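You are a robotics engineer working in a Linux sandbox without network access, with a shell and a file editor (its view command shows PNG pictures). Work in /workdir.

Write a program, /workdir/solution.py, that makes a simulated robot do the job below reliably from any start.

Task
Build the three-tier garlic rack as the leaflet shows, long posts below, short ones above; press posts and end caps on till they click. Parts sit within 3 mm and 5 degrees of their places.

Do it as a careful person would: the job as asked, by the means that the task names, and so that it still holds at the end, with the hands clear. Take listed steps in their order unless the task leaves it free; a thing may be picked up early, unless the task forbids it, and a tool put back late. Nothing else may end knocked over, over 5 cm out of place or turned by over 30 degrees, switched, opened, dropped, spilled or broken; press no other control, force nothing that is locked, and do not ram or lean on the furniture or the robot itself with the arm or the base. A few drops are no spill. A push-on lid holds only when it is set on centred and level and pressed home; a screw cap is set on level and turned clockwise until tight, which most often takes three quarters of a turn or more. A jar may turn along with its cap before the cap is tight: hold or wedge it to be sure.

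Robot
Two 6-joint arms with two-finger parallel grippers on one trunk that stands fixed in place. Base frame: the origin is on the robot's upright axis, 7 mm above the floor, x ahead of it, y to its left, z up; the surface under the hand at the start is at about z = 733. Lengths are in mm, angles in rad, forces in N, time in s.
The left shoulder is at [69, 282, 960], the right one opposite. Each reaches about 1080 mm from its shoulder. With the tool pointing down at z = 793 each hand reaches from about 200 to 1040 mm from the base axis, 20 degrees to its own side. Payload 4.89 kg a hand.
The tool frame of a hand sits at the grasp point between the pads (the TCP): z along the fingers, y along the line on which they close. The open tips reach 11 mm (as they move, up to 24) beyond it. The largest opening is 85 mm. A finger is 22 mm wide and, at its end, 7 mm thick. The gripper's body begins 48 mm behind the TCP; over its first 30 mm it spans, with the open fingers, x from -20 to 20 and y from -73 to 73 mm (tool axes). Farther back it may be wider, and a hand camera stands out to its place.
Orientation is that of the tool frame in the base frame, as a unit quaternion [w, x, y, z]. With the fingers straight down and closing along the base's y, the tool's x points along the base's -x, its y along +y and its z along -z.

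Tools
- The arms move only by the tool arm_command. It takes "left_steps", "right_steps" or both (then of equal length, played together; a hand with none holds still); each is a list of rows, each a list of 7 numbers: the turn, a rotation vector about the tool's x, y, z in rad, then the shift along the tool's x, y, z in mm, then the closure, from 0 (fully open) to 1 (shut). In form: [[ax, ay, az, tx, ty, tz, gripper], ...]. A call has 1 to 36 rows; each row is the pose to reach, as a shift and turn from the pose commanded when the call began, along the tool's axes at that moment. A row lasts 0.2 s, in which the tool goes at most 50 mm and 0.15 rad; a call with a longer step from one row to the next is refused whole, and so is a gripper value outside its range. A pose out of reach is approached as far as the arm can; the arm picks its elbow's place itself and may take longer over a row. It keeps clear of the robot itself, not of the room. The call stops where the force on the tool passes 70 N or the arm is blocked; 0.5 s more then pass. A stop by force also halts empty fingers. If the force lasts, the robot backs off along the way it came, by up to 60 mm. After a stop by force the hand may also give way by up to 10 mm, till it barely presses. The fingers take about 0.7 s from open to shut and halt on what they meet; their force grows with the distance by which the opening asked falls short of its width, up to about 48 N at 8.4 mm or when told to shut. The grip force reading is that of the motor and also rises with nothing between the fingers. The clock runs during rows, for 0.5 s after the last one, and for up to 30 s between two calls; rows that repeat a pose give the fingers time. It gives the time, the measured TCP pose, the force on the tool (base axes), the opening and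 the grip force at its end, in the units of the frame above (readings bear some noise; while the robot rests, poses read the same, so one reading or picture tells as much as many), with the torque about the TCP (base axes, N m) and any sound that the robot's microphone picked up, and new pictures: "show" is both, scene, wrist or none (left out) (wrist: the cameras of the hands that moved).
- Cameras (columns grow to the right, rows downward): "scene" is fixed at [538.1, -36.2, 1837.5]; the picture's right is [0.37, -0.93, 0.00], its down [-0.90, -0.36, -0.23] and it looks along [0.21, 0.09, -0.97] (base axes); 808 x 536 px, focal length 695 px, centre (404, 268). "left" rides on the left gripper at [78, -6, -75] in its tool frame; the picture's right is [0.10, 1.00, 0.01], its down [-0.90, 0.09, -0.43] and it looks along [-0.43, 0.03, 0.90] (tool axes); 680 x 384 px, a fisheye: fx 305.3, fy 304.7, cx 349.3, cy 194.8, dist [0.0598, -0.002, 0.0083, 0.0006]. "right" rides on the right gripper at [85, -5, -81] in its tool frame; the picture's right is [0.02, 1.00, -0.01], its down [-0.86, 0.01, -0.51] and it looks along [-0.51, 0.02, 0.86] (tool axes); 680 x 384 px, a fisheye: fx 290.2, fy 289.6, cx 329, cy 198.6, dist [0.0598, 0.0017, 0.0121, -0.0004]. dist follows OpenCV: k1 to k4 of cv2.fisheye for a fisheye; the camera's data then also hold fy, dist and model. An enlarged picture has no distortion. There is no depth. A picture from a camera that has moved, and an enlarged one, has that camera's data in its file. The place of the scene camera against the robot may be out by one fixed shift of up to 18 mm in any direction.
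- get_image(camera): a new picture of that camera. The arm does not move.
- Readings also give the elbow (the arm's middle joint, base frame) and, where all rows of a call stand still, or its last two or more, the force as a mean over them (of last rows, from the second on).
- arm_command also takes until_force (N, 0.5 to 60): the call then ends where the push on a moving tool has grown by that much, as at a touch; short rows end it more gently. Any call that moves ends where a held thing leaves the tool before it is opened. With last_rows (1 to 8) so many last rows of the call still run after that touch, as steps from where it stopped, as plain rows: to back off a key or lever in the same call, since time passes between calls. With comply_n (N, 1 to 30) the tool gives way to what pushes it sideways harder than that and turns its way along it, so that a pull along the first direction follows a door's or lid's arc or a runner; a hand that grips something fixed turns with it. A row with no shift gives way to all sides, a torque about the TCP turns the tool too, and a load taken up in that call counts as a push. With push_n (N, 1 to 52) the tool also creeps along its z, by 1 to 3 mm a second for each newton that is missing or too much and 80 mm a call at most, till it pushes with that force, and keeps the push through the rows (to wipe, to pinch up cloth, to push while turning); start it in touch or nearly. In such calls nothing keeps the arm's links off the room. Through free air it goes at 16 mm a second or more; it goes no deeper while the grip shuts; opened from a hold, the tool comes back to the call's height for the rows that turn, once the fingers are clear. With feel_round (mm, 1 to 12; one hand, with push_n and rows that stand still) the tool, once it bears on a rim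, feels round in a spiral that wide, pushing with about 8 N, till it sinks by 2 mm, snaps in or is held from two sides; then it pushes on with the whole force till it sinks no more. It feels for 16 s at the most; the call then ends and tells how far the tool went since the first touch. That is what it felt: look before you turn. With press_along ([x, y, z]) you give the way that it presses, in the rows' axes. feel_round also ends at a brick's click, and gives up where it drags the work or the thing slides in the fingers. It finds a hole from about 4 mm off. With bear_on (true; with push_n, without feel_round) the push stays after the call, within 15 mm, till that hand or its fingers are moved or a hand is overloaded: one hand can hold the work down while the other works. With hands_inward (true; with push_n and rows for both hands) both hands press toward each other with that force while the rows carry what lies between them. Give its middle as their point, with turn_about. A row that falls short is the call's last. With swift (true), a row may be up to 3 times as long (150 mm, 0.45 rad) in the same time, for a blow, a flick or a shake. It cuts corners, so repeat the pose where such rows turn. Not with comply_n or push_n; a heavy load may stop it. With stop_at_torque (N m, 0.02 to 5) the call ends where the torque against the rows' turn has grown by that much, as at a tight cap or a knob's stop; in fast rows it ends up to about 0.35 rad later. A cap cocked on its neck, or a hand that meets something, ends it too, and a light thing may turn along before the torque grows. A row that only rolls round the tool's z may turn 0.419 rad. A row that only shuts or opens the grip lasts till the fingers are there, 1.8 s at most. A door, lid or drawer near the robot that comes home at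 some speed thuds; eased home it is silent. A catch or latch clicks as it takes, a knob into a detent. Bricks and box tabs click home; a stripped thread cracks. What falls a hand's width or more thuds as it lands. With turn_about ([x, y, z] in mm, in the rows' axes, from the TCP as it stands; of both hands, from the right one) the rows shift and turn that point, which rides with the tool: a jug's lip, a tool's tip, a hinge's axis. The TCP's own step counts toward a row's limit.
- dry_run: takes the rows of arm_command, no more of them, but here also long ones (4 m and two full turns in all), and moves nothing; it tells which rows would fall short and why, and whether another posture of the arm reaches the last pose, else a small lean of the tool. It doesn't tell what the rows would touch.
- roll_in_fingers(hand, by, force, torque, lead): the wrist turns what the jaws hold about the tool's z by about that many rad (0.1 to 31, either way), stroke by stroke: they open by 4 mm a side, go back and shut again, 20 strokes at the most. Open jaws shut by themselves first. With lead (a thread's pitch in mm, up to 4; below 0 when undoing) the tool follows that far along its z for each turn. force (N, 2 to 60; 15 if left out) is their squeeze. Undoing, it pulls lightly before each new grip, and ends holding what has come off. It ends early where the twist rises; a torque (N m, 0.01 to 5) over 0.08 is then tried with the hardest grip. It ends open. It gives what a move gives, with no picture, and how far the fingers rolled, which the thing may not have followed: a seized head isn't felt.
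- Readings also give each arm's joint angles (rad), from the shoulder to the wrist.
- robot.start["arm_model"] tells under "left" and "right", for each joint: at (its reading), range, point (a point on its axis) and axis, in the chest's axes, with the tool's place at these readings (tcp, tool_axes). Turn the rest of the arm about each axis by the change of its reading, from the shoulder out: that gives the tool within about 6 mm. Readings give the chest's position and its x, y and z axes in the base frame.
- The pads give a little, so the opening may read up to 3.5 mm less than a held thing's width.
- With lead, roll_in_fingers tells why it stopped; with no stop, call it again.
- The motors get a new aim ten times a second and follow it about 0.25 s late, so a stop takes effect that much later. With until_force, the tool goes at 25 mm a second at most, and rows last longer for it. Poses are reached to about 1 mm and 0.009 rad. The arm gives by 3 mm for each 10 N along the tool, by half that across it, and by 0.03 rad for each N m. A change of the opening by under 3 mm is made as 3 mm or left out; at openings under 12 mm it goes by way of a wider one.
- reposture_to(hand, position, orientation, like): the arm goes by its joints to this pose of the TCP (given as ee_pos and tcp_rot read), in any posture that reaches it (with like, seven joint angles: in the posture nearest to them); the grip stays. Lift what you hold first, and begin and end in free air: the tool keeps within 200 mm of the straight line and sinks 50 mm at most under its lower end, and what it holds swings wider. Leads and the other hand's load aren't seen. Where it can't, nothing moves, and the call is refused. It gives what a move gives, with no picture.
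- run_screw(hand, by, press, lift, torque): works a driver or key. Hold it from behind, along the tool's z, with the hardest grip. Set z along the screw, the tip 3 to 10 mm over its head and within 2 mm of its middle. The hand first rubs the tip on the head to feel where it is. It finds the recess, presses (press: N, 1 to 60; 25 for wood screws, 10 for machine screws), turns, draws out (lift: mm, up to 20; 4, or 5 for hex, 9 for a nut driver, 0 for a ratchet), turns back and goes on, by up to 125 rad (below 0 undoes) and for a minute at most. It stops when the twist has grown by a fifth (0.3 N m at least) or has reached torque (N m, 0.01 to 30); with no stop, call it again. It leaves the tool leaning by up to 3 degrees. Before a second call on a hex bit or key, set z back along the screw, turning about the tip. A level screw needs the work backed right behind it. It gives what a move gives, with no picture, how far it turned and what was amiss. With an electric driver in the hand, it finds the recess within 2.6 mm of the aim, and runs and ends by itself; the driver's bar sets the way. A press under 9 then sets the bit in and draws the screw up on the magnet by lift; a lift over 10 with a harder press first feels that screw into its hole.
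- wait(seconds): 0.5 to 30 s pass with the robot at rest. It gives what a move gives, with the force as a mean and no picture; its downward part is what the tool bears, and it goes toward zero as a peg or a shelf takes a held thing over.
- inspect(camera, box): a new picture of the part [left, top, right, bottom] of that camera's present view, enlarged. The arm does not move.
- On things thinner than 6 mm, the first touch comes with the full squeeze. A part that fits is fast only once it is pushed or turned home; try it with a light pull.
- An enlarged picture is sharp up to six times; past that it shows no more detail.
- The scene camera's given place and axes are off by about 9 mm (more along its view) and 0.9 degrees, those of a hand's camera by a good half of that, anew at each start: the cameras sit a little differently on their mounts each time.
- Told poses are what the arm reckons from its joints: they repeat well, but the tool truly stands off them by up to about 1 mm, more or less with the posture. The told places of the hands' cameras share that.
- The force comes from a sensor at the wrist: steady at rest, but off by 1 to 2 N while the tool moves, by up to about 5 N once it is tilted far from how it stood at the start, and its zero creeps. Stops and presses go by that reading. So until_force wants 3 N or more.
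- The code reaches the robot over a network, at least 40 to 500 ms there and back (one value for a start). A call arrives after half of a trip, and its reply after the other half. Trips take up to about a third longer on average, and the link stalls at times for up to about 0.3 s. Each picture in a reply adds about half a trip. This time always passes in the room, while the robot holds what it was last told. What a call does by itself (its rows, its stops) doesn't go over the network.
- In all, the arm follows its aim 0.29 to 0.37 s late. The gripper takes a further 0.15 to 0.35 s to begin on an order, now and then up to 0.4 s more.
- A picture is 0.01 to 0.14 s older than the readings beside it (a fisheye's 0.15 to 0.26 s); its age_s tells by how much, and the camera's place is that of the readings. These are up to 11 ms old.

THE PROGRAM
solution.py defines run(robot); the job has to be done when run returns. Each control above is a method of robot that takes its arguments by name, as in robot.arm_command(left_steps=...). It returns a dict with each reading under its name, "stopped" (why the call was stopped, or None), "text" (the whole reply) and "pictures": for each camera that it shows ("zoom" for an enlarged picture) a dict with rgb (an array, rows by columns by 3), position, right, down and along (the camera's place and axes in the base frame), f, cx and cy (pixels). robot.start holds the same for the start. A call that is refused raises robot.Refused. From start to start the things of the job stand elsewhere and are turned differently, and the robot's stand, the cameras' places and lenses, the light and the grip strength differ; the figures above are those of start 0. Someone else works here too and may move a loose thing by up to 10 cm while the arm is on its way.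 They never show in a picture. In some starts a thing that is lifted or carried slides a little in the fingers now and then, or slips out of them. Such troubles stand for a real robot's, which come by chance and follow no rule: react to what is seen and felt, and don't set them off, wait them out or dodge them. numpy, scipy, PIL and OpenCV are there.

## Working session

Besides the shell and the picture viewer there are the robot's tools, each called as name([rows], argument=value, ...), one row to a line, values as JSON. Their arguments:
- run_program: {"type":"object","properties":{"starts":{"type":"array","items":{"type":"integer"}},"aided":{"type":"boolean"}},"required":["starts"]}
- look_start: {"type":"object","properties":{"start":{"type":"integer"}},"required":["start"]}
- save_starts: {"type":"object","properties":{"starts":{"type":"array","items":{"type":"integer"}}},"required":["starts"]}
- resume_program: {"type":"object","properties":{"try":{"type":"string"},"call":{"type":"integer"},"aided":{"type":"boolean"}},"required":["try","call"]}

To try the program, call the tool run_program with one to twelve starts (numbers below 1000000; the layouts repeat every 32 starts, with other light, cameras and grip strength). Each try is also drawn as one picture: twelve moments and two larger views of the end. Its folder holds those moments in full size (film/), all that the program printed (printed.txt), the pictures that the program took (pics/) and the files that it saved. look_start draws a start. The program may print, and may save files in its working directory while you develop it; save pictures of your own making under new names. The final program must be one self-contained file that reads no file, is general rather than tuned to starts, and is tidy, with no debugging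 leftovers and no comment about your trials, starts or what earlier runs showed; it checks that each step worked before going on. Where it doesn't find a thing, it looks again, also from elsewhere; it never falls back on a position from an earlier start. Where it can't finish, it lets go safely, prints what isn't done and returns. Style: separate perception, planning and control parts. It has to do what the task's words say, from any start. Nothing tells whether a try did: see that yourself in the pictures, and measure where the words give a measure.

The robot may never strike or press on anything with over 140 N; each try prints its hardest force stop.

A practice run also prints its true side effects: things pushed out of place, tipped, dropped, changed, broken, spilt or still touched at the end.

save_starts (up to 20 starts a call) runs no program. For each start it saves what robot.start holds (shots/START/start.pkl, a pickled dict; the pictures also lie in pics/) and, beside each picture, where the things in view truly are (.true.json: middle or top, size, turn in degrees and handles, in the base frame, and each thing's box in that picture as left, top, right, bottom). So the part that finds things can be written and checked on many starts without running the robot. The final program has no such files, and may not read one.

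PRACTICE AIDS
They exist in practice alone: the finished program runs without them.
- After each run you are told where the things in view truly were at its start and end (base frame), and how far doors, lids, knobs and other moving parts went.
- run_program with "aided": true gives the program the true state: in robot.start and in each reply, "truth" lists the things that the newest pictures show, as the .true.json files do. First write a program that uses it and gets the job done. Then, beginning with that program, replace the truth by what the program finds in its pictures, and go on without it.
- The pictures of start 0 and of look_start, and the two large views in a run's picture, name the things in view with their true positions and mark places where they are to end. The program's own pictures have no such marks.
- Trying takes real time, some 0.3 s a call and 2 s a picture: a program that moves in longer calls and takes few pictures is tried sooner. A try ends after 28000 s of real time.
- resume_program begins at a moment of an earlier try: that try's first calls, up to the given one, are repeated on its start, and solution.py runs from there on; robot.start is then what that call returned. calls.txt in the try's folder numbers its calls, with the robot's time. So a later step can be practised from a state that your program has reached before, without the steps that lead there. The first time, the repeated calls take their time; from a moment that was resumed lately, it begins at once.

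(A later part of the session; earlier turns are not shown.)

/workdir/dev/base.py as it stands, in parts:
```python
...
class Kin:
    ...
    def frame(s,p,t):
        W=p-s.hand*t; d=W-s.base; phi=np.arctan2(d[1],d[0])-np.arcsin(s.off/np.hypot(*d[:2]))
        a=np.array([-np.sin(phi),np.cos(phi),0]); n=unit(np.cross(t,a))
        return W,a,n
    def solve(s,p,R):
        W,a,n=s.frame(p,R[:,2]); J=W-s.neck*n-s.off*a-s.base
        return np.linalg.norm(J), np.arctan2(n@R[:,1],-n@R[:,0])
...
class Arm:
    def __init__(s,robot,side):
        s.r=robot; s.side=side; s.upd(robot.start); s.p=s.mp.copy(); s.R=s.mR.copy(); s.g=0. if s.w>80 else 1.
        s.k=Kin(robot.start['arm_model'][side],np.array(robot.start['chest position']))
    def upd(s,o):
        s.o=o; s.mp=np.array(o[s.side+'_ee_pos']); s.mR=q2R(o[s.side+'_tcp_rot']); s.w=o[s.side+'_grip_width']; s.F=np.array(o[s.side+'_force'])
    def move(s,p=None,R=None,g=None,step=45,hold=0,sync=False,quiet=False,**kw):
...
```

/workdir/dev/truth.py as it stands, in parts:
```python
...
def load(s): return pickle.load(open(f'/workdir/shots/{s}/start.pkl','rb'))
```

View /workdir/dev/t.jpg

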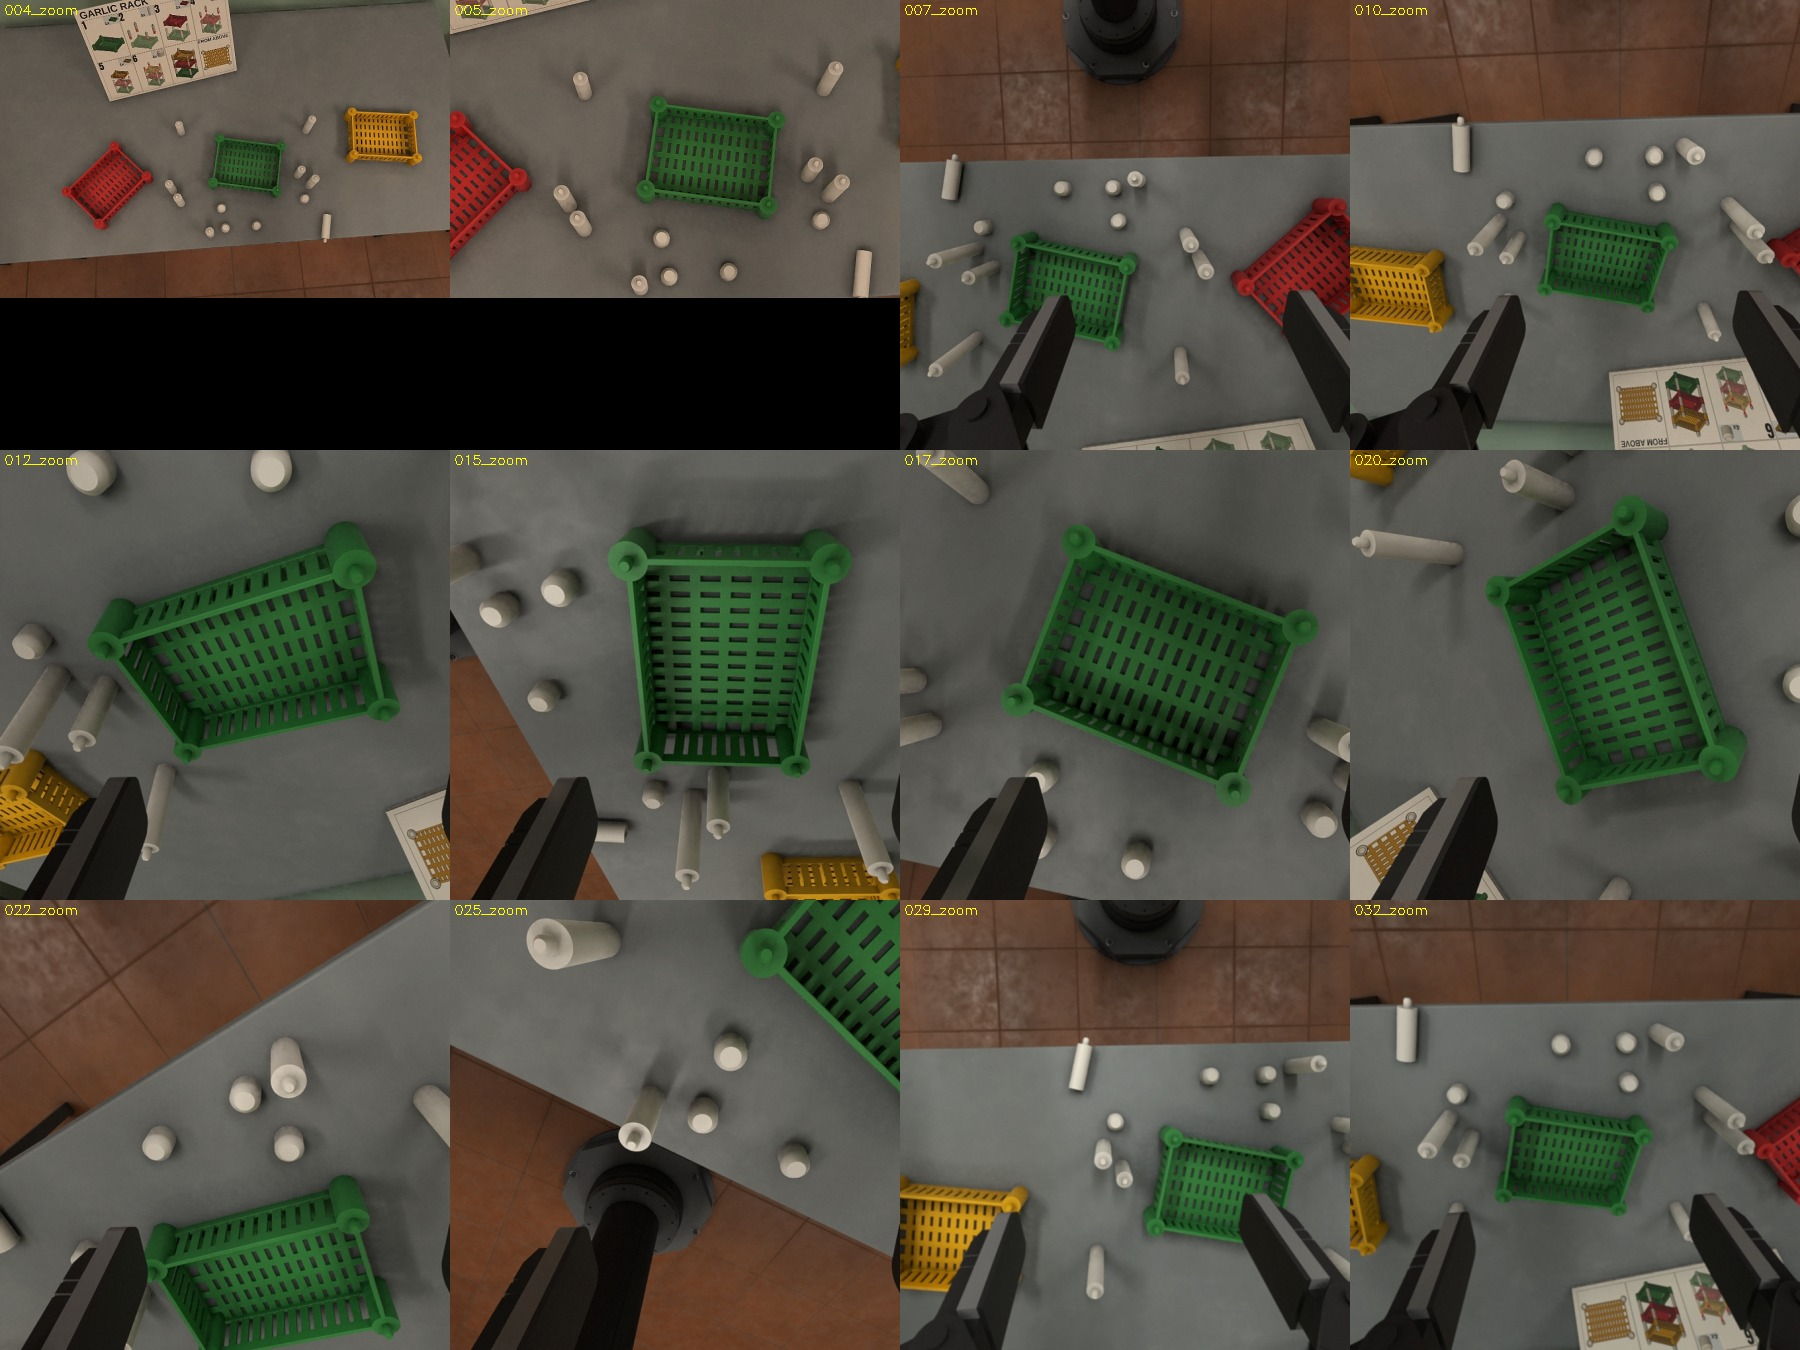

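```bash
cd /workdir; mkdir -p src; cat > src/a_model.py <<'E'
"""Builds the three-tier garlic rack shown on the leaflet.

Parts of this file: the model of the things, perception, planning, control and the job itself.
Lengths are in mm, angles in rad and forces in N, all in the base frame unless said otherwise.
"""
from dataclasses import dataclass
from functools import lru_cache

import cv2
import numpy as np
from scipy.spatial.transform import Rotation

# ======================================================================================
# Model: geometry and the shapes of the things
# ======================================================================================

UP = np.array([0.0, 0.0, 1.0])
SIDES = ("left", "right")
COLOURS = ("green", "yellow", "red")

# Proportions of the kit at scale 1. The scale itself is measured at every start.
PITCH_X, PITCH_Y = 160.0, 115.0
BOSS_RADIUS, BOSS_HEIGHT = 14.0, 42.0
WALL_OUT, WALL_IN, WALL_FOOT, WALL_TOP = 2.5, 2.5, 3.0, 41.0
FLOOR_TOP = 6.0
PEG_RADIUS, PEG_HEIGHT, PEG_TIP_RADIUS, PEG_TIP_HEIGHT = 4.0, 10.0, 2.5, 3.0
POST_RADIUS, LONG_POST, SHORT_POST = 9.5, 85.0, 60.0
CAP_RADIUS, CAP_HEIGHT, CAP_TOP_RADIUS, CAP_SHOULDER = 10.5, 21.0, 7.0, 17.0
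SHEET_WIDTH, SHEET_HEIGHT, SHEET_LEAN = 425.0, 286.0, 0.35
CORNERS = np.array([[1, 1], [-1, 1], [-1, -1], [1, -1]])


def unit(v):
    v = np.asarray(v, float)
    return v / np.maximum(np.linalg.norm(v, axis=-1, keepdims=True), 1e-12)


def turn(vector):
    """Rotation matrix (or matrices) of a rotation vector."""
    return Rotation.from_rotvec(vector).as_matrix()


def turn_vector(matrix):
    return Rotation.from_matrix(matrix).as_rotvec()


def yawed(angle):
    return turn(np.multiply.outer(angle, UP))


def angle_between(a, b):
    return np.arccos(np.clip(np.sum(unit(a) * unit(b), axis=-1), -1.0, 1.0))


class Shape:
    """A solid of upright cones (x, y, z0, z1, r0, r1) and boxes (low corner, high corner)."""

    def __init__(self, cones=(), boxes=(), lines=()):
        self.cones = np.array(cones, float).reshape(-1, 6)
        self.boxes = np.array(boxes, float).reshape(-1, 2, 3)
        self.lines = np.array(lines, float).reshape(-1, 2, 3)
        extremes = [self.boxes.reshape(-1, 3)]
        for x, y, z0, z1, r, _ in self.cones:
            extremes.append([[x - r, y - r, z0], [x + r, y + r, z1]])
        extremes = np.vstack(extremes)
        self.low, self.high = extremes.min(0), extremes.max(0)
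        self.middle = (self.low + self.high) / 2
        self.reach = np.linalg.norm(self.high - self.low) / 2

    def first_hit(self, eye, rays):
        """Multiple of each ray at which it enters the solid; inf where it misses."""
        best = np.full(len(rays), np.inf)
        rays = np.where(np.abs(rays) < 1e-9, 1e-9, rays)
        if len(self.boxes):
            ends = (self.boxes - eye)[None] / rays[:, None, None, :]
            enter, leave = ends.min(2).max(2), ends.max(2).min(2)
            best = np.where((enter < leave) & (enter > 0), enter, np.inf).min(1)
        if len(self.cones):
            x, y, z0, z1, r0, r1 = self.cones.T
            dx, dy, dz = rays.T[:, :, None]
            ox, oy, slope = eye[0] - x, eye[1] - y, (r1 - r0) / (z1 - z0)
            radius = r0 + slope * (eye[2] - z0)
            a = dx * dx + dy * dy - (slope * dz) ** 2 + 1e-12
            b = ox * dx + oy * dy - radius * slope * dz
            square = b * b - a * (ox * ox + oy * oy - radius * radius)
            for sign, z, r in ((-1, z0, r0), (1, z1, r1)):
                side = (sign * np.sqrt(np.abs(square)) - b) / a
                height = eye[2] + side * dz
                side = np.where((square > 0) & (height > z0) & (height < z1) & (side > 0), side, np.inf)
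                end = (z - eye[2]) / dz
                end = np.where(((ox + end * dx) ** 2 + (oy + end * dy) ** 2 < r * r) & (end > 0), end, np.inf)
                best = np.minimum(best, np.minimum(side, end).min(1))
        return best

    def distance(self, points):
        """Distance of points from the solid, negative inside it."""
        best = np.full(len(points), np.inf)
        for low, high in self.boxes:
            gap = np.maximum(low - points, points - high)
            best = np.minimum(best, np.linalg.norm(np.maximum(gap, 0), axis=1) + np.minimum(gap.max(1), 0))
        for x, y, z0, z1, r, _ in self.cones:
            across = np.hypot(points[:, 0] - x, points[:, 1] - y) - r
            along = np.maximum(z0 - points[:, 2], points[:, 2] - z1)
            outside = np.hypot(np.maximum(across, 0), np.maximum(along, 0))
            best = np.minimum(best, outside + np.minimum(np.maximum(across, along), 0))
        return best

    def edges(self, eye):
        """Points on rims and outlines, their tangents and, on the rims of top faces, the way off the face."""
        rows = []
        for x, y, z0, z1, r0, r1 in self.cones:
            angles = np.linspace(0, 2 * np.pi, 32 if r0 > 6 else 12, endpoint=False)
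            out = np.column_stack([np.cos(angles), np.sin(angles), 0 * angles])
            covered = np.any((np.abs(self.cones[:, 2] - z1) < 0.01) & (np.abs(self.cones[:, 4] - r1) < 0.01))
            rows.append(np.hstack([[x, y, z1] + r1 * out, np.cross(UP, out), out * (not covered and r0 > 6)]))
            if z0 == 0:
                rows.append(np.hstack([[x, y, z0] + r0 * out, np.cross(UP, out), 0 * out]))
            radius = r0 + (r1 - r0) * (eye[2] - z0) / (z1 - z0)
            span = np.hypot(eye[0] - x, eye[1] - y)
            if span > abs(radius):
                for sign in (-1, 1):
                    angle = np.arctan2(eye[1] - y, eye[0] - x) + sign * np.arccos(radius / span)
                    way = np.array([np.cos(angle), np.sin(angle), 0])
                    rows.append(self._along([x, y, z0] + r0 * way, [x, y, z1] + r1 * way, 3.3))
        rows += [self._along(a, b, 5.3) for a, b in self.lines]
        rows = np.vstack(rows)
        return rows[:, :3], rows[:, 3:6], rows[:, 6:]

    @staticmethod
    def _along(a, b, step):
        count = int(np.linalg.norm(b - a) / step) + 1
        points = a + np.outer((np.arange(count) + 0.5) / count, b - a)
        return np.hstack([points, np.tile(unit(b - a), (count, 1)), 0 * points])


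def pegged(x, y, radius, height):
    """Cones of a cylinder with a peg on top."""
    neck = height + PEG_HEIGHT - PEG_TIP_HEIGHT
    return [(x, y, 0, height, radius, radius), (x, y, height, neck, PEG_RADIUS, PEG_RADIUS),
            (x, y, neck, height + PEG_HEIGHT, PEG_RADIUS, PEG_TIP_RADIUS)]


def basket_shape():
    half = np.array([PITCH_X, PITCH_Y]) / 2
    cones = [cone for corner in CORNERS * half for cone in pegged(*corner, BOSS_RADIUS, BOSS_HEIGHT)]
    boxes, lines = [([*-half, WALL_FOOT], [*half, FLOOR_TOP])], []
    for out in np.array([[1, 0], [-1, 0], [0, 1], [0, -1]]):
        along = np.abs(out[::-1])
        outer, inner = out * (half + WALL_OUT), out * (half - WALL_IN)
        ends = np.array([[*(outer + along * half), WALL_TOP], [*(inner - along * half), WALL_FOOT]])
        boxes.append((ends.min(0), ends.max(0)))
        free = along * (half - BOSS_RADIUS)
        lines += [([*(outer - free), z], [*(outer + free), z]) for z in (WALL_FOOT, WALL_TOP)]
    return Shape(cones, boxes, lines)


@lru_cache(None)
def shape_of(kind):
    if kind == "basket":
        return basket_shape()
    if kind == "cap":
        return Shape([(0, 0, 0, CAP_SHOULDER, CAP_RADIUS, CAP_RADIUS),
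                      (0, 0, CAP_SHOULDER, CAP_HEIGHT, CAP_RADIUS, CAP_TOP_RADIUS)])
    if kind == "leaflet":
        rim = [[0, y * SHEET_WIDTH / 2, (z + 1) * SHEET_HEIGHT / 2] for y, z in CORNERS]
        return Shape(boxes=[(rim[2], np.add(rim[0], [0.5, 0, 0]))], lines=[(rim[i - 1], rim[i]) for i in range(4)])
    return Shape(pegged(0, 0, POST_RADIUS, LONG_POST if kind == "long post" else SHORT_POST))


@lru_cache(None)
def finger_shape(opening, margin):
    """What the fingers hide from the hand's camera, in the tool frame."""
    half, drop = opening / 2, finger_drop(opening)
    blocks = [([-11, half, -27 + drop], [11, half + 8, 11 + drop]),
              ([-11, half + 6, -27 + drop], [11, half + 15, -6 + drop]),
              ([-18, half, -47 + drop], [18, half + 33, -25 + drop]),
              ([-20, half / 2, -90], [20, 73, -40 + drop]),
              ([-36, 0, -90], [36, 73, -60])]
    boxes = []
    for block in np.array(blocks):
        for ends in (block, block * [1, -1, 1]):
            boxes.append((ends.min(0) - margin, ends.max(0) + margin))
    return Shape(boxes=boxes)


def finger_drop(opening):
    """How much farther the fingers reach at this opening than when fully open."""
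    return np.sqrt(57.5 ** 2 - (opening / 2 - 5.7) ** 2) - 44.3


class Thing:
    """A shape with a pose. The origin of a part is the middle of its foot, and its z is its axis."""

    def __init__(self, kind, position, axes=None, scale=1.0, colour="white", shape=None):
        self.kind, self.colour, self.scale = kind, colour, scale
        self.position = np.array(position, float)
        self.axes = np.eye(3) if axes is None else np.array(axes, float)
        self.shape = shape or shape_of(kind)

    @property
    def name(self):
        return f"{self.colour} basket" if self.kind == "basket" else self.kind

    @property
    def middle(self):
        return self.to_world(self.shape.middle)

    @property
    def axis(self):
        return self.axes[:, 2]

    def copy(self):
        return Thing(self.kind, self.position, self.axes, self.scale, self.colour, self.shape)

    def to_world(self, points):
        return self.position + self.scale * np.asarray(points) @ self.axes.T

    def to_own(self, points):
        return (np.asarray(points) - self.position) @ self.axes / self.scale

    def first_hit(self, eye, points):
        """Share of the way from the eye to each point at which this thing is met."""
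        rays = points - eye
        near = np.linalg.norm(np.cross(unit(rays), self.middle - eye), axis=1) < self.shape.reach * self.scale
        hits = np.full(len(rays), np.inf)
        if near.any():
            hits[near] = self.shape.first_hit(self.to_own(eye), rays[near] @ self.axes / self.scale)
        return hits

    def distance(self, points):
        return self.scale * self.shape.distance(self.to_own(points))


E
cat > src/b_fit.py <<'E'
# ======================================================================================
# Perception: pictures, and fitting the shapes to their edges
# ======================================================================================

HUES = {"green": (135, 32, 0.36), "yellow": (46, 17, 0.55), "red": (0, 22, 0.6)}  # middle, spread, saturation
TINTS = {"green": (-0.8, 1.0, -0.2), "yellow": (0.2, 0.8, -1.0), "red": (0.9, -1.0, -0.2)}

# How far a fit may shift and turn a thing (x, y, z and about them), as standard deviations.
ON_TABLE = np.array([30, 30, 1e-3, 1e-6, 1e-6, 0.3])
ABOUT_LEVEL = np.array([30, 30, 1.0, 0.004, 0.004, 0.3])
FREE = np.array([15, 15, 15, 0.2, 0.2, 0.2])


class View:
    """An undistorted picture with the pose of its camera; the columns of axes are right, down and along."""

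    def __init__(self, camera, picture, correction, blockers=()):
        self.camera, self.blockers = camera, list(blockers)
        self.rgb = np.asarray(picture["rgb"], np.float32)
        self.size = np.array(self.rgb.shape[1::-1])
        self.f = picture["f"]
        self.centre = np.array([picture["cx"], picture["cy"]]) - 0.5
        self.eye = np.array(picture["position"], float)
        self.axes = turn(turn_vector(np.column_stack([picture[k] for k in ("right", "down", "along")])))
        self.shift(correction)
        self._channels = {}
        self._balance()

    def _balance(self):
        """Makes the prevailing grey neutral."""
        pixels = self.rgb[::6, ::6].reshape(-1, 3)
        grey = pixels[(pixels.min(1) > 0.72 * pixels.max(1)) & (pixels.min(1) > 45) & (pixels.max(1) < 245)]
        if len(grey) > 100:
            self.rgb = self.rgb / np.median(grey / grey.mean(1, keepdims=True), axis=0)

    def shift(self, step):
        """Shifts and turns the camera along and about its own axes."""
        self.eye = self.eye + self.axes @ step[:3]
        self.axes = self.axes @ turn(step[3:])

    def project(self, points):
        local = (np.asarray(points) - self.eye) @ self.axes
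        return self.centre + self.f * local[..., :2] / np.maximum(local[..., 2:], 1e-3)

    def rays(self, pixels):
        flat = (np.asarray(pixels, float) - self.centre) / self.f
        return np.concatenate([flat, np.ones_like(flat[..., :1])], axis=-1) @ self.axes.T

    def on_level(self, pixels, z):
        rays = self.rays(pixels)
        return self.eye + rays * (z - self.eye[2]) / np.minimum(rays[..., 2:], -1e-3)

    def frames(self, pixels, border=3):
        return np.all((pixels > border) & (pixels < self.size - 1 - border), axis=-1)

    def pixels_per_mm(self, point):
        return self.f / max((point - self.eye) @ self.axes[:, 2], 30.0)

    def hidden(self, points, things):
        """Which points lie behind one of the things or behind the robot."""
        hidden = np.zeros(len(points), bool)
        for thing in [*things, *self.blockers]:
            hidden |= thing.first_hit(self.eye, points) < 0.998
        return hidden

    def mask(self, colour):
        hsv = cv2.cvtColor(cv2.GaussianBlur(self.rgb, (0, 0), 0.8), cv2.COLOR_RGB2HSV)
        middle, spread, saturation = HUES[colour]
        off_hue = np.abs((hsv[..., 0] - middle + 180) % 360 - 180)
        return ((off_hue < spread) & (hsv[..., 1] > saturation) & (hsv[..., 2] > 22)).astype(np.uint8)

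    def channel(self, colour, slot=0):
        """A picture in which things of this colour are bright; with a slot width, their filled silhouette."""
        if (colour, slot) not in self._channels:
            if colour == "white":
                image = self.rgb.min(2)
            elif slot:
                disc = cv2.getStructuringElement(cv2.MORPH_ELLIPSE, (slot, slot))
                image = 100 * cv2.morphologyEx(self.mask(colour), cv2.MORPH_CLOSE, disc).astype(np.float32)
            else:
                image = self.rgb @ np.float32(TINTS[colour])
            self._channels[colour, slot] = cv2.GaussianBlur(image, (0, 0), 0.8)
        return self._channels[colour, slot]


def sample(image, pixels):
    """Values of a picture at an array (rows, columns, 2) of places."""
    pixels = np.asarray(pixels, np.float32)
    return cv2.remap(image, pixels[..., 0], pixels[..., 1], cv2.INTER_LINEAR, borderMode=cv2.BORDER_REPLICATE)


class Outline:
    """The edges of a thing that a view should show: points, their pixels and the way to the darker side."""

    def __init__(self, thing, view, others=()):
        self.thing, self.view = thing, view
        eye = thing.to_own(view.eye)
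        points, tangents, off_face = thing.shape.edges(eye)
        rays = points - eye
        across = unit(np.cross(tangents, rays))
        hit, plus, minus = np.split(
            thing.shape.first_hit(eye, np.vstack([rays, rays + 0.25 * across, rays - 0.25 * across])), 3)
        sign = np.isinf(plus).astype(float) - np.isinf(minus)
        if thing.colour == "white" and thing.axis[2] > 0.7:
            lit_rim = (sign == 0) & (rays[:, 2] < -0.25 * np.linalg.norm(rays, axis=1))
            sign[lit_rim] = np.sign(np.sum(across * off_face, axis=1))[lit_rim]
        keep = (sign != 0) & ((1 - hit) * np.linalg.norm(rays, axis=1) < 1.0)
        self.possible = max(keep.sum(), 1)
        world, across = thing.to_world(points), (across * sign[:, None]) @ thing.axes.T
        keep &= view.frames(view.project(world))
        others = [other for other in others if other is not thing]
        keep[keep] = ~view.hidden(world[keep], others)
        for other in others:
            if other.colour == thing.colour:
                keep[keep] = np.isinf(other.first_hit(view.eye, world[keep] + across[keep]))
        self.keep = keep
        self.points = world[keep]
        self.pixels = view.project(self.points)
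        along = unit(view.project(self.points + 0.1 * tangents[keep] @ thing.axes.T) - self.pixels)
        normals = along[:, ::-1] * [1, -1]
        outward = view.project(self.points + 0.1 * across[keep]) - self.pixels
        self.normals = normals * np.sign(np.sum(normals * outward, axis=1, keepdims=True))
        self.zoom = view.pixels_per_mm(thing.middle)

    def __len__(self):
        return len(self.points)

    def _image(self, rough):
        slot = 4 * int(min(self.zoom, 5) * 2.5) + 5 if rough and self.thing.kind == "basket" else 0
        return self.view.channel(self.thing.colour, slot)

    def best_shift(self, reach_mm):
        """The shift in pixels that lays the outline on the picture's edges best, and how well (0 to 1)."""
        step = max(1.0, reach_mm * self.zoom / 14)
        grid = np.arange(-np.ceil(reach_mm * self.zoom / step), np.ceil(reach_mm * self.zoom / step) + 1) * step
        shifts = np.stack(np.meshgrid(grid, grid), -1).reshape(-1, 2)
        places, image = self.pixels + shifts[:, None], self._image(True)
        gap = max(1.5, step) * self.normals
        scores = np.clip((sample(image, places - gap) - sample(image, places + gap)) / 30, -0.3, 1).mean(1)
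        best = np.argmax(scores - 0.05 * np.linalg.norm(shifts, axis=1) / grid[-1])
        return shifts[best], scores[best]

    def offsets(self, reach, shift=(0, 0), rough=False):
        """How far along its normal each point's edge lies, in pixels, and how distinct it is (0 to 1)."""
        start = self.normals @ np.asarray(shift, float)
        steps = np.arange(-np.ceil(reach) - 1.5, np.ceil(reach) + 1.6, 0.5)
        places = (self.pixels + shift)[:, None] + steps[:, None] * self.normals[:, None]
        beside = (self.normals[:, ::-1] * [1, -1])[:, None] * np.clip(0.3 * self.zoom, 0.7, 2.0)
        profile = sum(sample(self._image(rough), places + k * beside) for k in (-1, 0, 1)) / 3
        fall = profile[:, :-4] - profile[:, 4:]
        before, here, after, steps = fall[:, :-2], fall[:, 1:-1], fall[:, 2:], steps[3:-3]
        peaks = np.where((here >= before) & (here > after), here, 0)
        pick = np.arange(len(self)), np.argmax(peaks / (1 + (steps / reach) ** 2), axis=1)
        bend = np.minimum(before[pick] - 2 * here[pick] + after[pick], -1e-6)
        fine = np.clip(0.25 * (before[pick] - after[pick]) / bend, -0.25, 0.25)
        return start + steps[pick[1]] + fine, np.clip((peaks[pick] - 2.5) / 10, 0, 1)

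    def support(self):
        """Share of the outline that lies on an edge of the picture."""
        if len(self) < 8:
            return 0.0
        near = max(1.0, 0.5 * self.zoom)
        offsets, distinct = self.offsets(near + 1)
        return float(np.mean((np.abs(offsets) < near) * np.minimum(3 * distinct, 1)))

    def gradients(self):
        """How each point's pixel moves along its normal as the point moves in space."""
        local = (self.points - self.view.eye) @ self.view.axes
        depth = local[:, 2:]
        inward = -np.sum(self.normals * local[:, :2], axis=1, keepdims=True) / depth
        return (self.view.f / depth * np.hstack([self.normals, inward])) @ self.view.axes.T


class Adjustment:
    """Least-squares fit of the poses of things to the edges in views.

    With calibrate, the cameras' mounts, the table's height and the kit's scale are fitted too.
    """

    def __init__(self, things, views, freedom, others=(), calibrate=False):
        self.things, self.views, self.calibrate = things, views, calibrate
        self.others = [*things, *others]
        spreads = {thing: freedom for thing in things}
        if calibrate:
            spreads["world"] = [20, 0.1]
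            for view in views:
                fixed = view.camera == "scene"
                spreads[view] = [0.01] * 3 + [1e-5] * 3 if fixed else [0.35] * 3 + [0.0008] * 3
                spreads[view.camera] = [15] * 3 + [0.015] * 3 if fixed else [4] * 3 + [0.008] * 3
        ends = np.cumsum([len(spread) for spread in spreads.values()])
        self.slots = {key: np.arange(end - len(spreads[key]), end) for key, end in zip(spreads, ends)}
        self.spread = np.concatenate(list(spreads.values()))
        self.total = np.zeros(len(self.spread))

    def change(self, key):
        return self.total[self.slots[key]]

    def run(self, search_mm):
        """Fits from coarse to fine, beginning with a search of this width round the present poses."""
        if search_mm > 0:
            self.step(3.0, search_mm, True)
            self.step(3.0, search_mm / 3, True)
            self.step(2.0, 0, True)
        for reach_mm in (1.5, 1.0, 0.6):
            self.step(reach_mm, 0, False)
        return self

    def step(self, reach_mm, search_mm, rough):
        normal, right = np.zeros((len(self.total),) * 2), np.zeros(len(self.total))
        blocks = [self._block(thing, view, reach_mm, search_mm, rough) for view in self.views for thing in self.things]
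        blocks = [block for block in blocks if block]
        step = np.zeros(len(self.total))
        for widen in (1e3, 3, 1.5, 1, 1):
            normal[:], right[:] = np.diag(self.spread ** -2.0), -self.total / self.spread ** 2
            for slots, jacobian, offsets, weights, tolerance in blocks:
                misfit = (offsets - jacobian @ step[slots]) / (tolerance * widen)
                weighted = jacobian.T * (weights / (1 + misfit ** 2) ** 2)
                normal[np.ix_(slots, slots)] += weighted @ jacobian
                right[slots] += weighted @ offsets
            step = self.spread * np.linalg.solve(normal * np.outer(self.spread, self.spread), right * self.spread)
        self._apply(step)

    def _block(self, thing, view, reach_mm, search_mm, rough):
        outline = Outline(thing, view, self.others)
        if len(outline) < max(12, 0.2 * outline.possible):
            return None
        shift = outline.best_shift(search_mm)[0] if search_mm else (0, 0)
        reach = max(reach_mm * outline.zoom, 1.2 + reach_mm)
        offsets, distinct = outline.offsets(reach, shift, rough)
        slope = outline.gradients()
        keys, columns = [thing], [slope, np.cross(outline.points - thing.middle, slope)]
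        if self.calibrate:
            camera = -np.hstack([slope @ view.axes, np.cross(outline.points - view.eye, slope) @ view.axes])
            growth = np.sum(slope * (outline.points - thing.position), axis=1, keepdims=True)
            keys += ["world", view, view.camera]
            columns += [slope[:, 2:], growth, camera, camera]
        return np.concatenate([self.slots[key] for key in keys]), np.hstack(columns), offsets, distinct, 0.5 * reach

    def _apply(self, step):
        self.total += step
        for thing in self.things:
            move, middle = step[self.slots[thing]], thing.middle
            thing.axes = turn(move[3:]) @ thing.axes
            thing.position = thing.position + middle + move[:3] - thing.middle
            if self.calibrate:
                rise, growth = step[self.slots["world"]]
                thing.position = thing.position + rise * UP
                thing.scale *= 1 + growth
        if self.calibrate:
            for view in self.views:
                view.shift(step[self.slots[view]] + step[self.slots[view.camera]])


E
cat > dev/lib.py <<'E'
import sys,types,glob,pickle,numpy as np,cv2,time
np.set_printoptions(suppress=True,linewidth=200,precision=3)
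S=types.ModuleType('S'); sys.modules['S']=S
for f in sorted(glob.glob('/workdir/src/*.py')): exec(compile(open(f).read(),f,'exec'),S.__dict__)
def draw(view,things,k=1,others=None):
    im=np.clip(view.rgb[:,:,::-1],0,255).astype(np.uint8).copy()
    im=cv2.resize(im,None,fx=k,fy=k,interpolation=cv2.INTER_CUBIC)
    for t in things:
        o=S.Outline(t,view,things if others is None else others)
        if len(o)<3: continue
        near=max(1,.5*o.zoom); off,d=o.offsets(near+1)
        for p,a,b in zip(o.pixels,off,d):
            cv2.circle(im,tuple(int(round(x)) for x in ((p+.5)*k-.5)*16),16,(255,255,0) if abs(a)<near and b>.15 else (255,0,255),-1,cv2.LINE_AA,4)
    return im
def from_truth(T):
    s=[t for t in T if 'basket' in t['name']][0]['size'][0]/188; out=[]
    for t in T:
        c=np.array(t['centre']); n=t['name']; z=t['foot_top_z'][0]
        if 'basket' in n: out.append(S.Thing('basket',[*c[:2],z],S.yawed(np.radians(t['yaw'])),s,n.split()[0]))
        elif n!='leaflet' and t['tilt']<30: out.append(S.Thing(n.replace('end ',''),[*c[:2],z],None,s))
    return out
def views_of(d):
    V=[]
    for x in d['data']:
        b=[]; c=x['cam']; st=x['state']
        if c!='scene':
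            q=st[c+'_tcp_rot']; b=[S.Thing('fingers',st[c+'_ee_pos'],S.Rotation.from_quat([*q[1:],q[0]]).as_matrix(),shape=S.finger_shape(round(st[c+'_grip_width']),2))]
        V.append(S.View(c,x['pic'],np.zeros(6),b))
    return V
E
cat > dev/dims.py <<'E'
from lib import *
names='PITCH_Y BOSS_RADIUS BOSS_HEIGHT WALL_OUT WALL_FOOT WALL_TOP PEG_RADIUS PEG_HEIGHT PEG_TIP_RADIUS PEG_TIP_HEIGHT POST_RADIUS LONG_POST SHORT_POST CAP_RADIUS CAP_HEIGHT CAP_TOP_RADIUS CAP_SHOULDER'.split()
base={n:getattr(S,n) for n in names}
for s in (0,5,28):
    S.__dict__.update(base); S.shape_of.cache_clear()
    d=pickle.load(open(f'/workdir/runs/004_start{s}/data.pkl','rb'))
    V=views_of(d); T=from_truth(d['start']['truth']); T0=[t.copy() for t in T]
    t0=time.time()
    B=T[:3]; a=S.Adjustment(B,V,S.ON_TABLE,T[3:],True).run(35)
    for t in T[3:]: t.position[2]=B[0].position[2]; t.scale=B[0].scale
    print(s,'t',time.time()-t0,a.change('world'),[a.change(c)*[1,1,1,1e3,1e3,1e3] for c in('scene','left','right')])
    a=S.Adjustment(T,V,S.ON_TABLE,[],True).run(4)
    for it in range(6):
        pert={}
        for n in names:
            setattr(S,n,getattr(S,n)+1e-4); S.shape_of.cache_clear(); pert[n]={k:S.shape_of(k) for k in('basket','cap','long post','short post')}; setattr(S,n,getattr(S,n)-1e-4)
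        N=len(a.total); M=N+len(names)+6; H=np.zeros((M,M)); g=np.zeros(M); res=[]
        for v in V:
            for t in T:
                b=a._block(t,v,1.5 if it<3 else .8,0,False)
                if not b: continue
                sl,J,off,w,tol=b; o=S.Outline(t,v,a.others); G=o.gradients(); eye=t.to_own(v.eye)
                cols=[np.sum(G*(t.to_world(pert[n][t.kind].edges(eye)[0][o.keep])-o.points),1)/1e-4 for n in names]
                bias=np.zeros((len(o),6)); bias[:,['scene','left','right'].index(v.camera)*2+(t.kind=='basket')]=1
                J=np.hstack([J,np.array(cols).T,bias]); sl=np.r_[sl,N:M]; W=J.T*(w/(1+(off/tol)**2))
                H[np.ix_(sl,sl)]+=W@J; g[sl]+=W@off; res+=list(off[w>.5])
        sp=np.r_[a.spread,[3]*len(names),[1]*6]; H+=np.diag(sp**-2.); g[:N]-=a.total/a.spread**2
        st=sp*np.linalg.solve(H*np.outer(sp,sp),g*sp); a._apply(st[:N])
        for n,x in zip(names,st[N:]): setattr(S,n,getattr(S,n)+x)
        S.shape_of.cache_clear()
        for t in T: t.shape=S.shape_of(t.kind)
    print(' '.join(f'{n}={getattr(S,n):.2f}' for n in names),'bias',st[-6:],'res',np.median(np.abs(res)))
    print('scale',T[0].scale,T0[0].scale,'size',T[0].scale*(T[0].shape.high-T[0].shape.low),d['start']['truth'][0]['size'])
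    E=np.array([t.position-u.position for t,u in zip(T,T0)]); print('err',E.mean(0),E.std(0))
    print('jitter',np.array([a.change(v) for v in V[2:]]).std(0)*[1,1,1,1e3,1e3,1e3],[a.change(c)*[1,1,1,1e3,1e3,1e3] for c in('left','right')])
    cv2.imwrite(f'/workdir/dev/t{s}.jpg',np.hstack([draw(V[4],T,1.4),draw(V[16],T,1.4)]),[1,92])
E
cd dev; python3 dims.py
```

```text
0 t 2.1782710552215576 [1.214 0.002] [array([-14.42 , -19.349,  -1.017, -13.647,   6.276,  -6.453]), array([-1.159, -6.538, -5.538, -9.01 , -3.523, -8.368]), array([-1.867, -0.317, -2.39 ,  2.519,  1.23 , -1.073])]
PITCH_Y=117.00 BOSS_RADIUS=11.75 BOSS_HEIGHT=40.89 WALL_OUT=2.07 WALL_FOOT=0.26 WALL_TOP=40.32 PEG_RADIUS=4.00 PEG_HEIGHT=9.62 PEG_TIP_RADIUS=2.71 PEG_TIP_HEIGHT=1.98 POST_RADIUS=9.86 LONG_POST=82.60 SHORT_POST=58.20 CAP_RADIUS=10.73 CAP_HEIGHT=20.21 CAP_TOP_RADIUS=7.05 CAP_SHOULDER=15.10 bias [-0.064 -0.182  0.016 -0.31  -0.088 -0.181] res 0.17092157900333405
scale 0.9767141053399778 0.9574468085106383 size [179.218 137.221  49.34 ] [180.0, 136.0, 50.0]
err [0.026 0.44  1.136] [0.291 0.399 0.   ]
jitter [0.346 0.338 0.27  0.624 0.414 0.603] [array([-1.065,  1.047, -2.145,  3.275,  1.724, -3.628]), array([ 2.501,  0.517, -1.364,  1.531, -5.549, -2.628])]
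5 t 2.1921000480651855 [0.989 0.012] [array([-16.298,   1.739,   5.865,  -5.673, -15.835,  19.527]), array([ -3.031,   5.27 ,   2.092, -12.403,   0.948,   1.205]), array([-5.982, -4.455, -6.913, -2.758,  5.35 , -2.907])]
PITCH_Y=117.06 BOSS_RADIUS=11.72 BOSS_HEIGHT=40.83 WALL_OUT=2.00 WALL_FOOT=0.27 WALL_TOP=40.24 PEG_RADIUS=3.95 PEG_HEIGHT=9.61 PEG_TIP_RADIUS=2.71 PEG_TIP_HEIGHT=1.97 POST_RADIUS=9.84 LONG_POST=82.57 SHORT_POST=58.18 CAP_RADIUS=10.77 CAP_HEIGHT=20.26 CAP_TOP_RADIUS=6.98 CAP_SHOULDER=15.15 bias [-0.072 -0.163  0.023 -0.148  0.034 -0.151] res 0.13050176203250885
scale 1.0352648067192975 1.0106382978723405 size [189.91  145.454  52.224] [190.0, 144.0, 53.0]
err [ 0.089 -0.518  0.219] [0.279 0.238 0.   ]
jitter [0.335 0.444 0.412 0.795 0.701 0.357] [array([-1.052, -0.829,  1.443, -0.624,  2.65 , -3.7  ]), array([ 0.488, -0.292,  2.155, -0.83 , -2.401, -5.163])]
28 t 2.3154661655426025 [2.573 0.006] [array([ -5.192, -14.789,   7.311,  15.007,  10.541,   9.002]), array([-3.481, -0.219,  4.926, -7.563,  7.567, -1.815]), array([-3.166, -2.807, -3.954, -0.211, -0.831, -0.494])]
PITCH_Y=117.09 BOSS_RADIUS=11.73 BOSS_HEIGHT=40.89 WALL_OUT=1.99 WALL_FOOT=0.23 WALL_TOP=40.36 PEG_RADIUS=3.96 PEG_HEIGHT=9.57 PEG_TIP_RADIUS=2.77 PEG_TIP_HEIGHT=2.03 POST_RADIUS=9.85 LONG_POST=82.66 SHORT_POST=58.25 CAP_RADIUS=10.79 CAP_HEIGHT=20.26 CAP_TOP_RADIUS=6.99 CAP_SHOULDER=15.16 bias [-0.118 -0.136 -0.057 -0.216 -0.015 -0.273] res 0.1617092341184616
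scale 1.0744125561253137 1.047872340425532 size [197.117 151.011  54.222] [197.0, 150.0, 55.0]
err [ 0.148 -0.044  0.161] [0.255 0.286 0.   ]
jitter [0.312 0.441 0.34  0.566 0.627 0.483] [array([ 1.242,  1.146,  1.017,  2.882, -3.042,  5.113]), array([ 0.658, -1.967,  1.36 , -4.786, -2.884, -0.916])]
```

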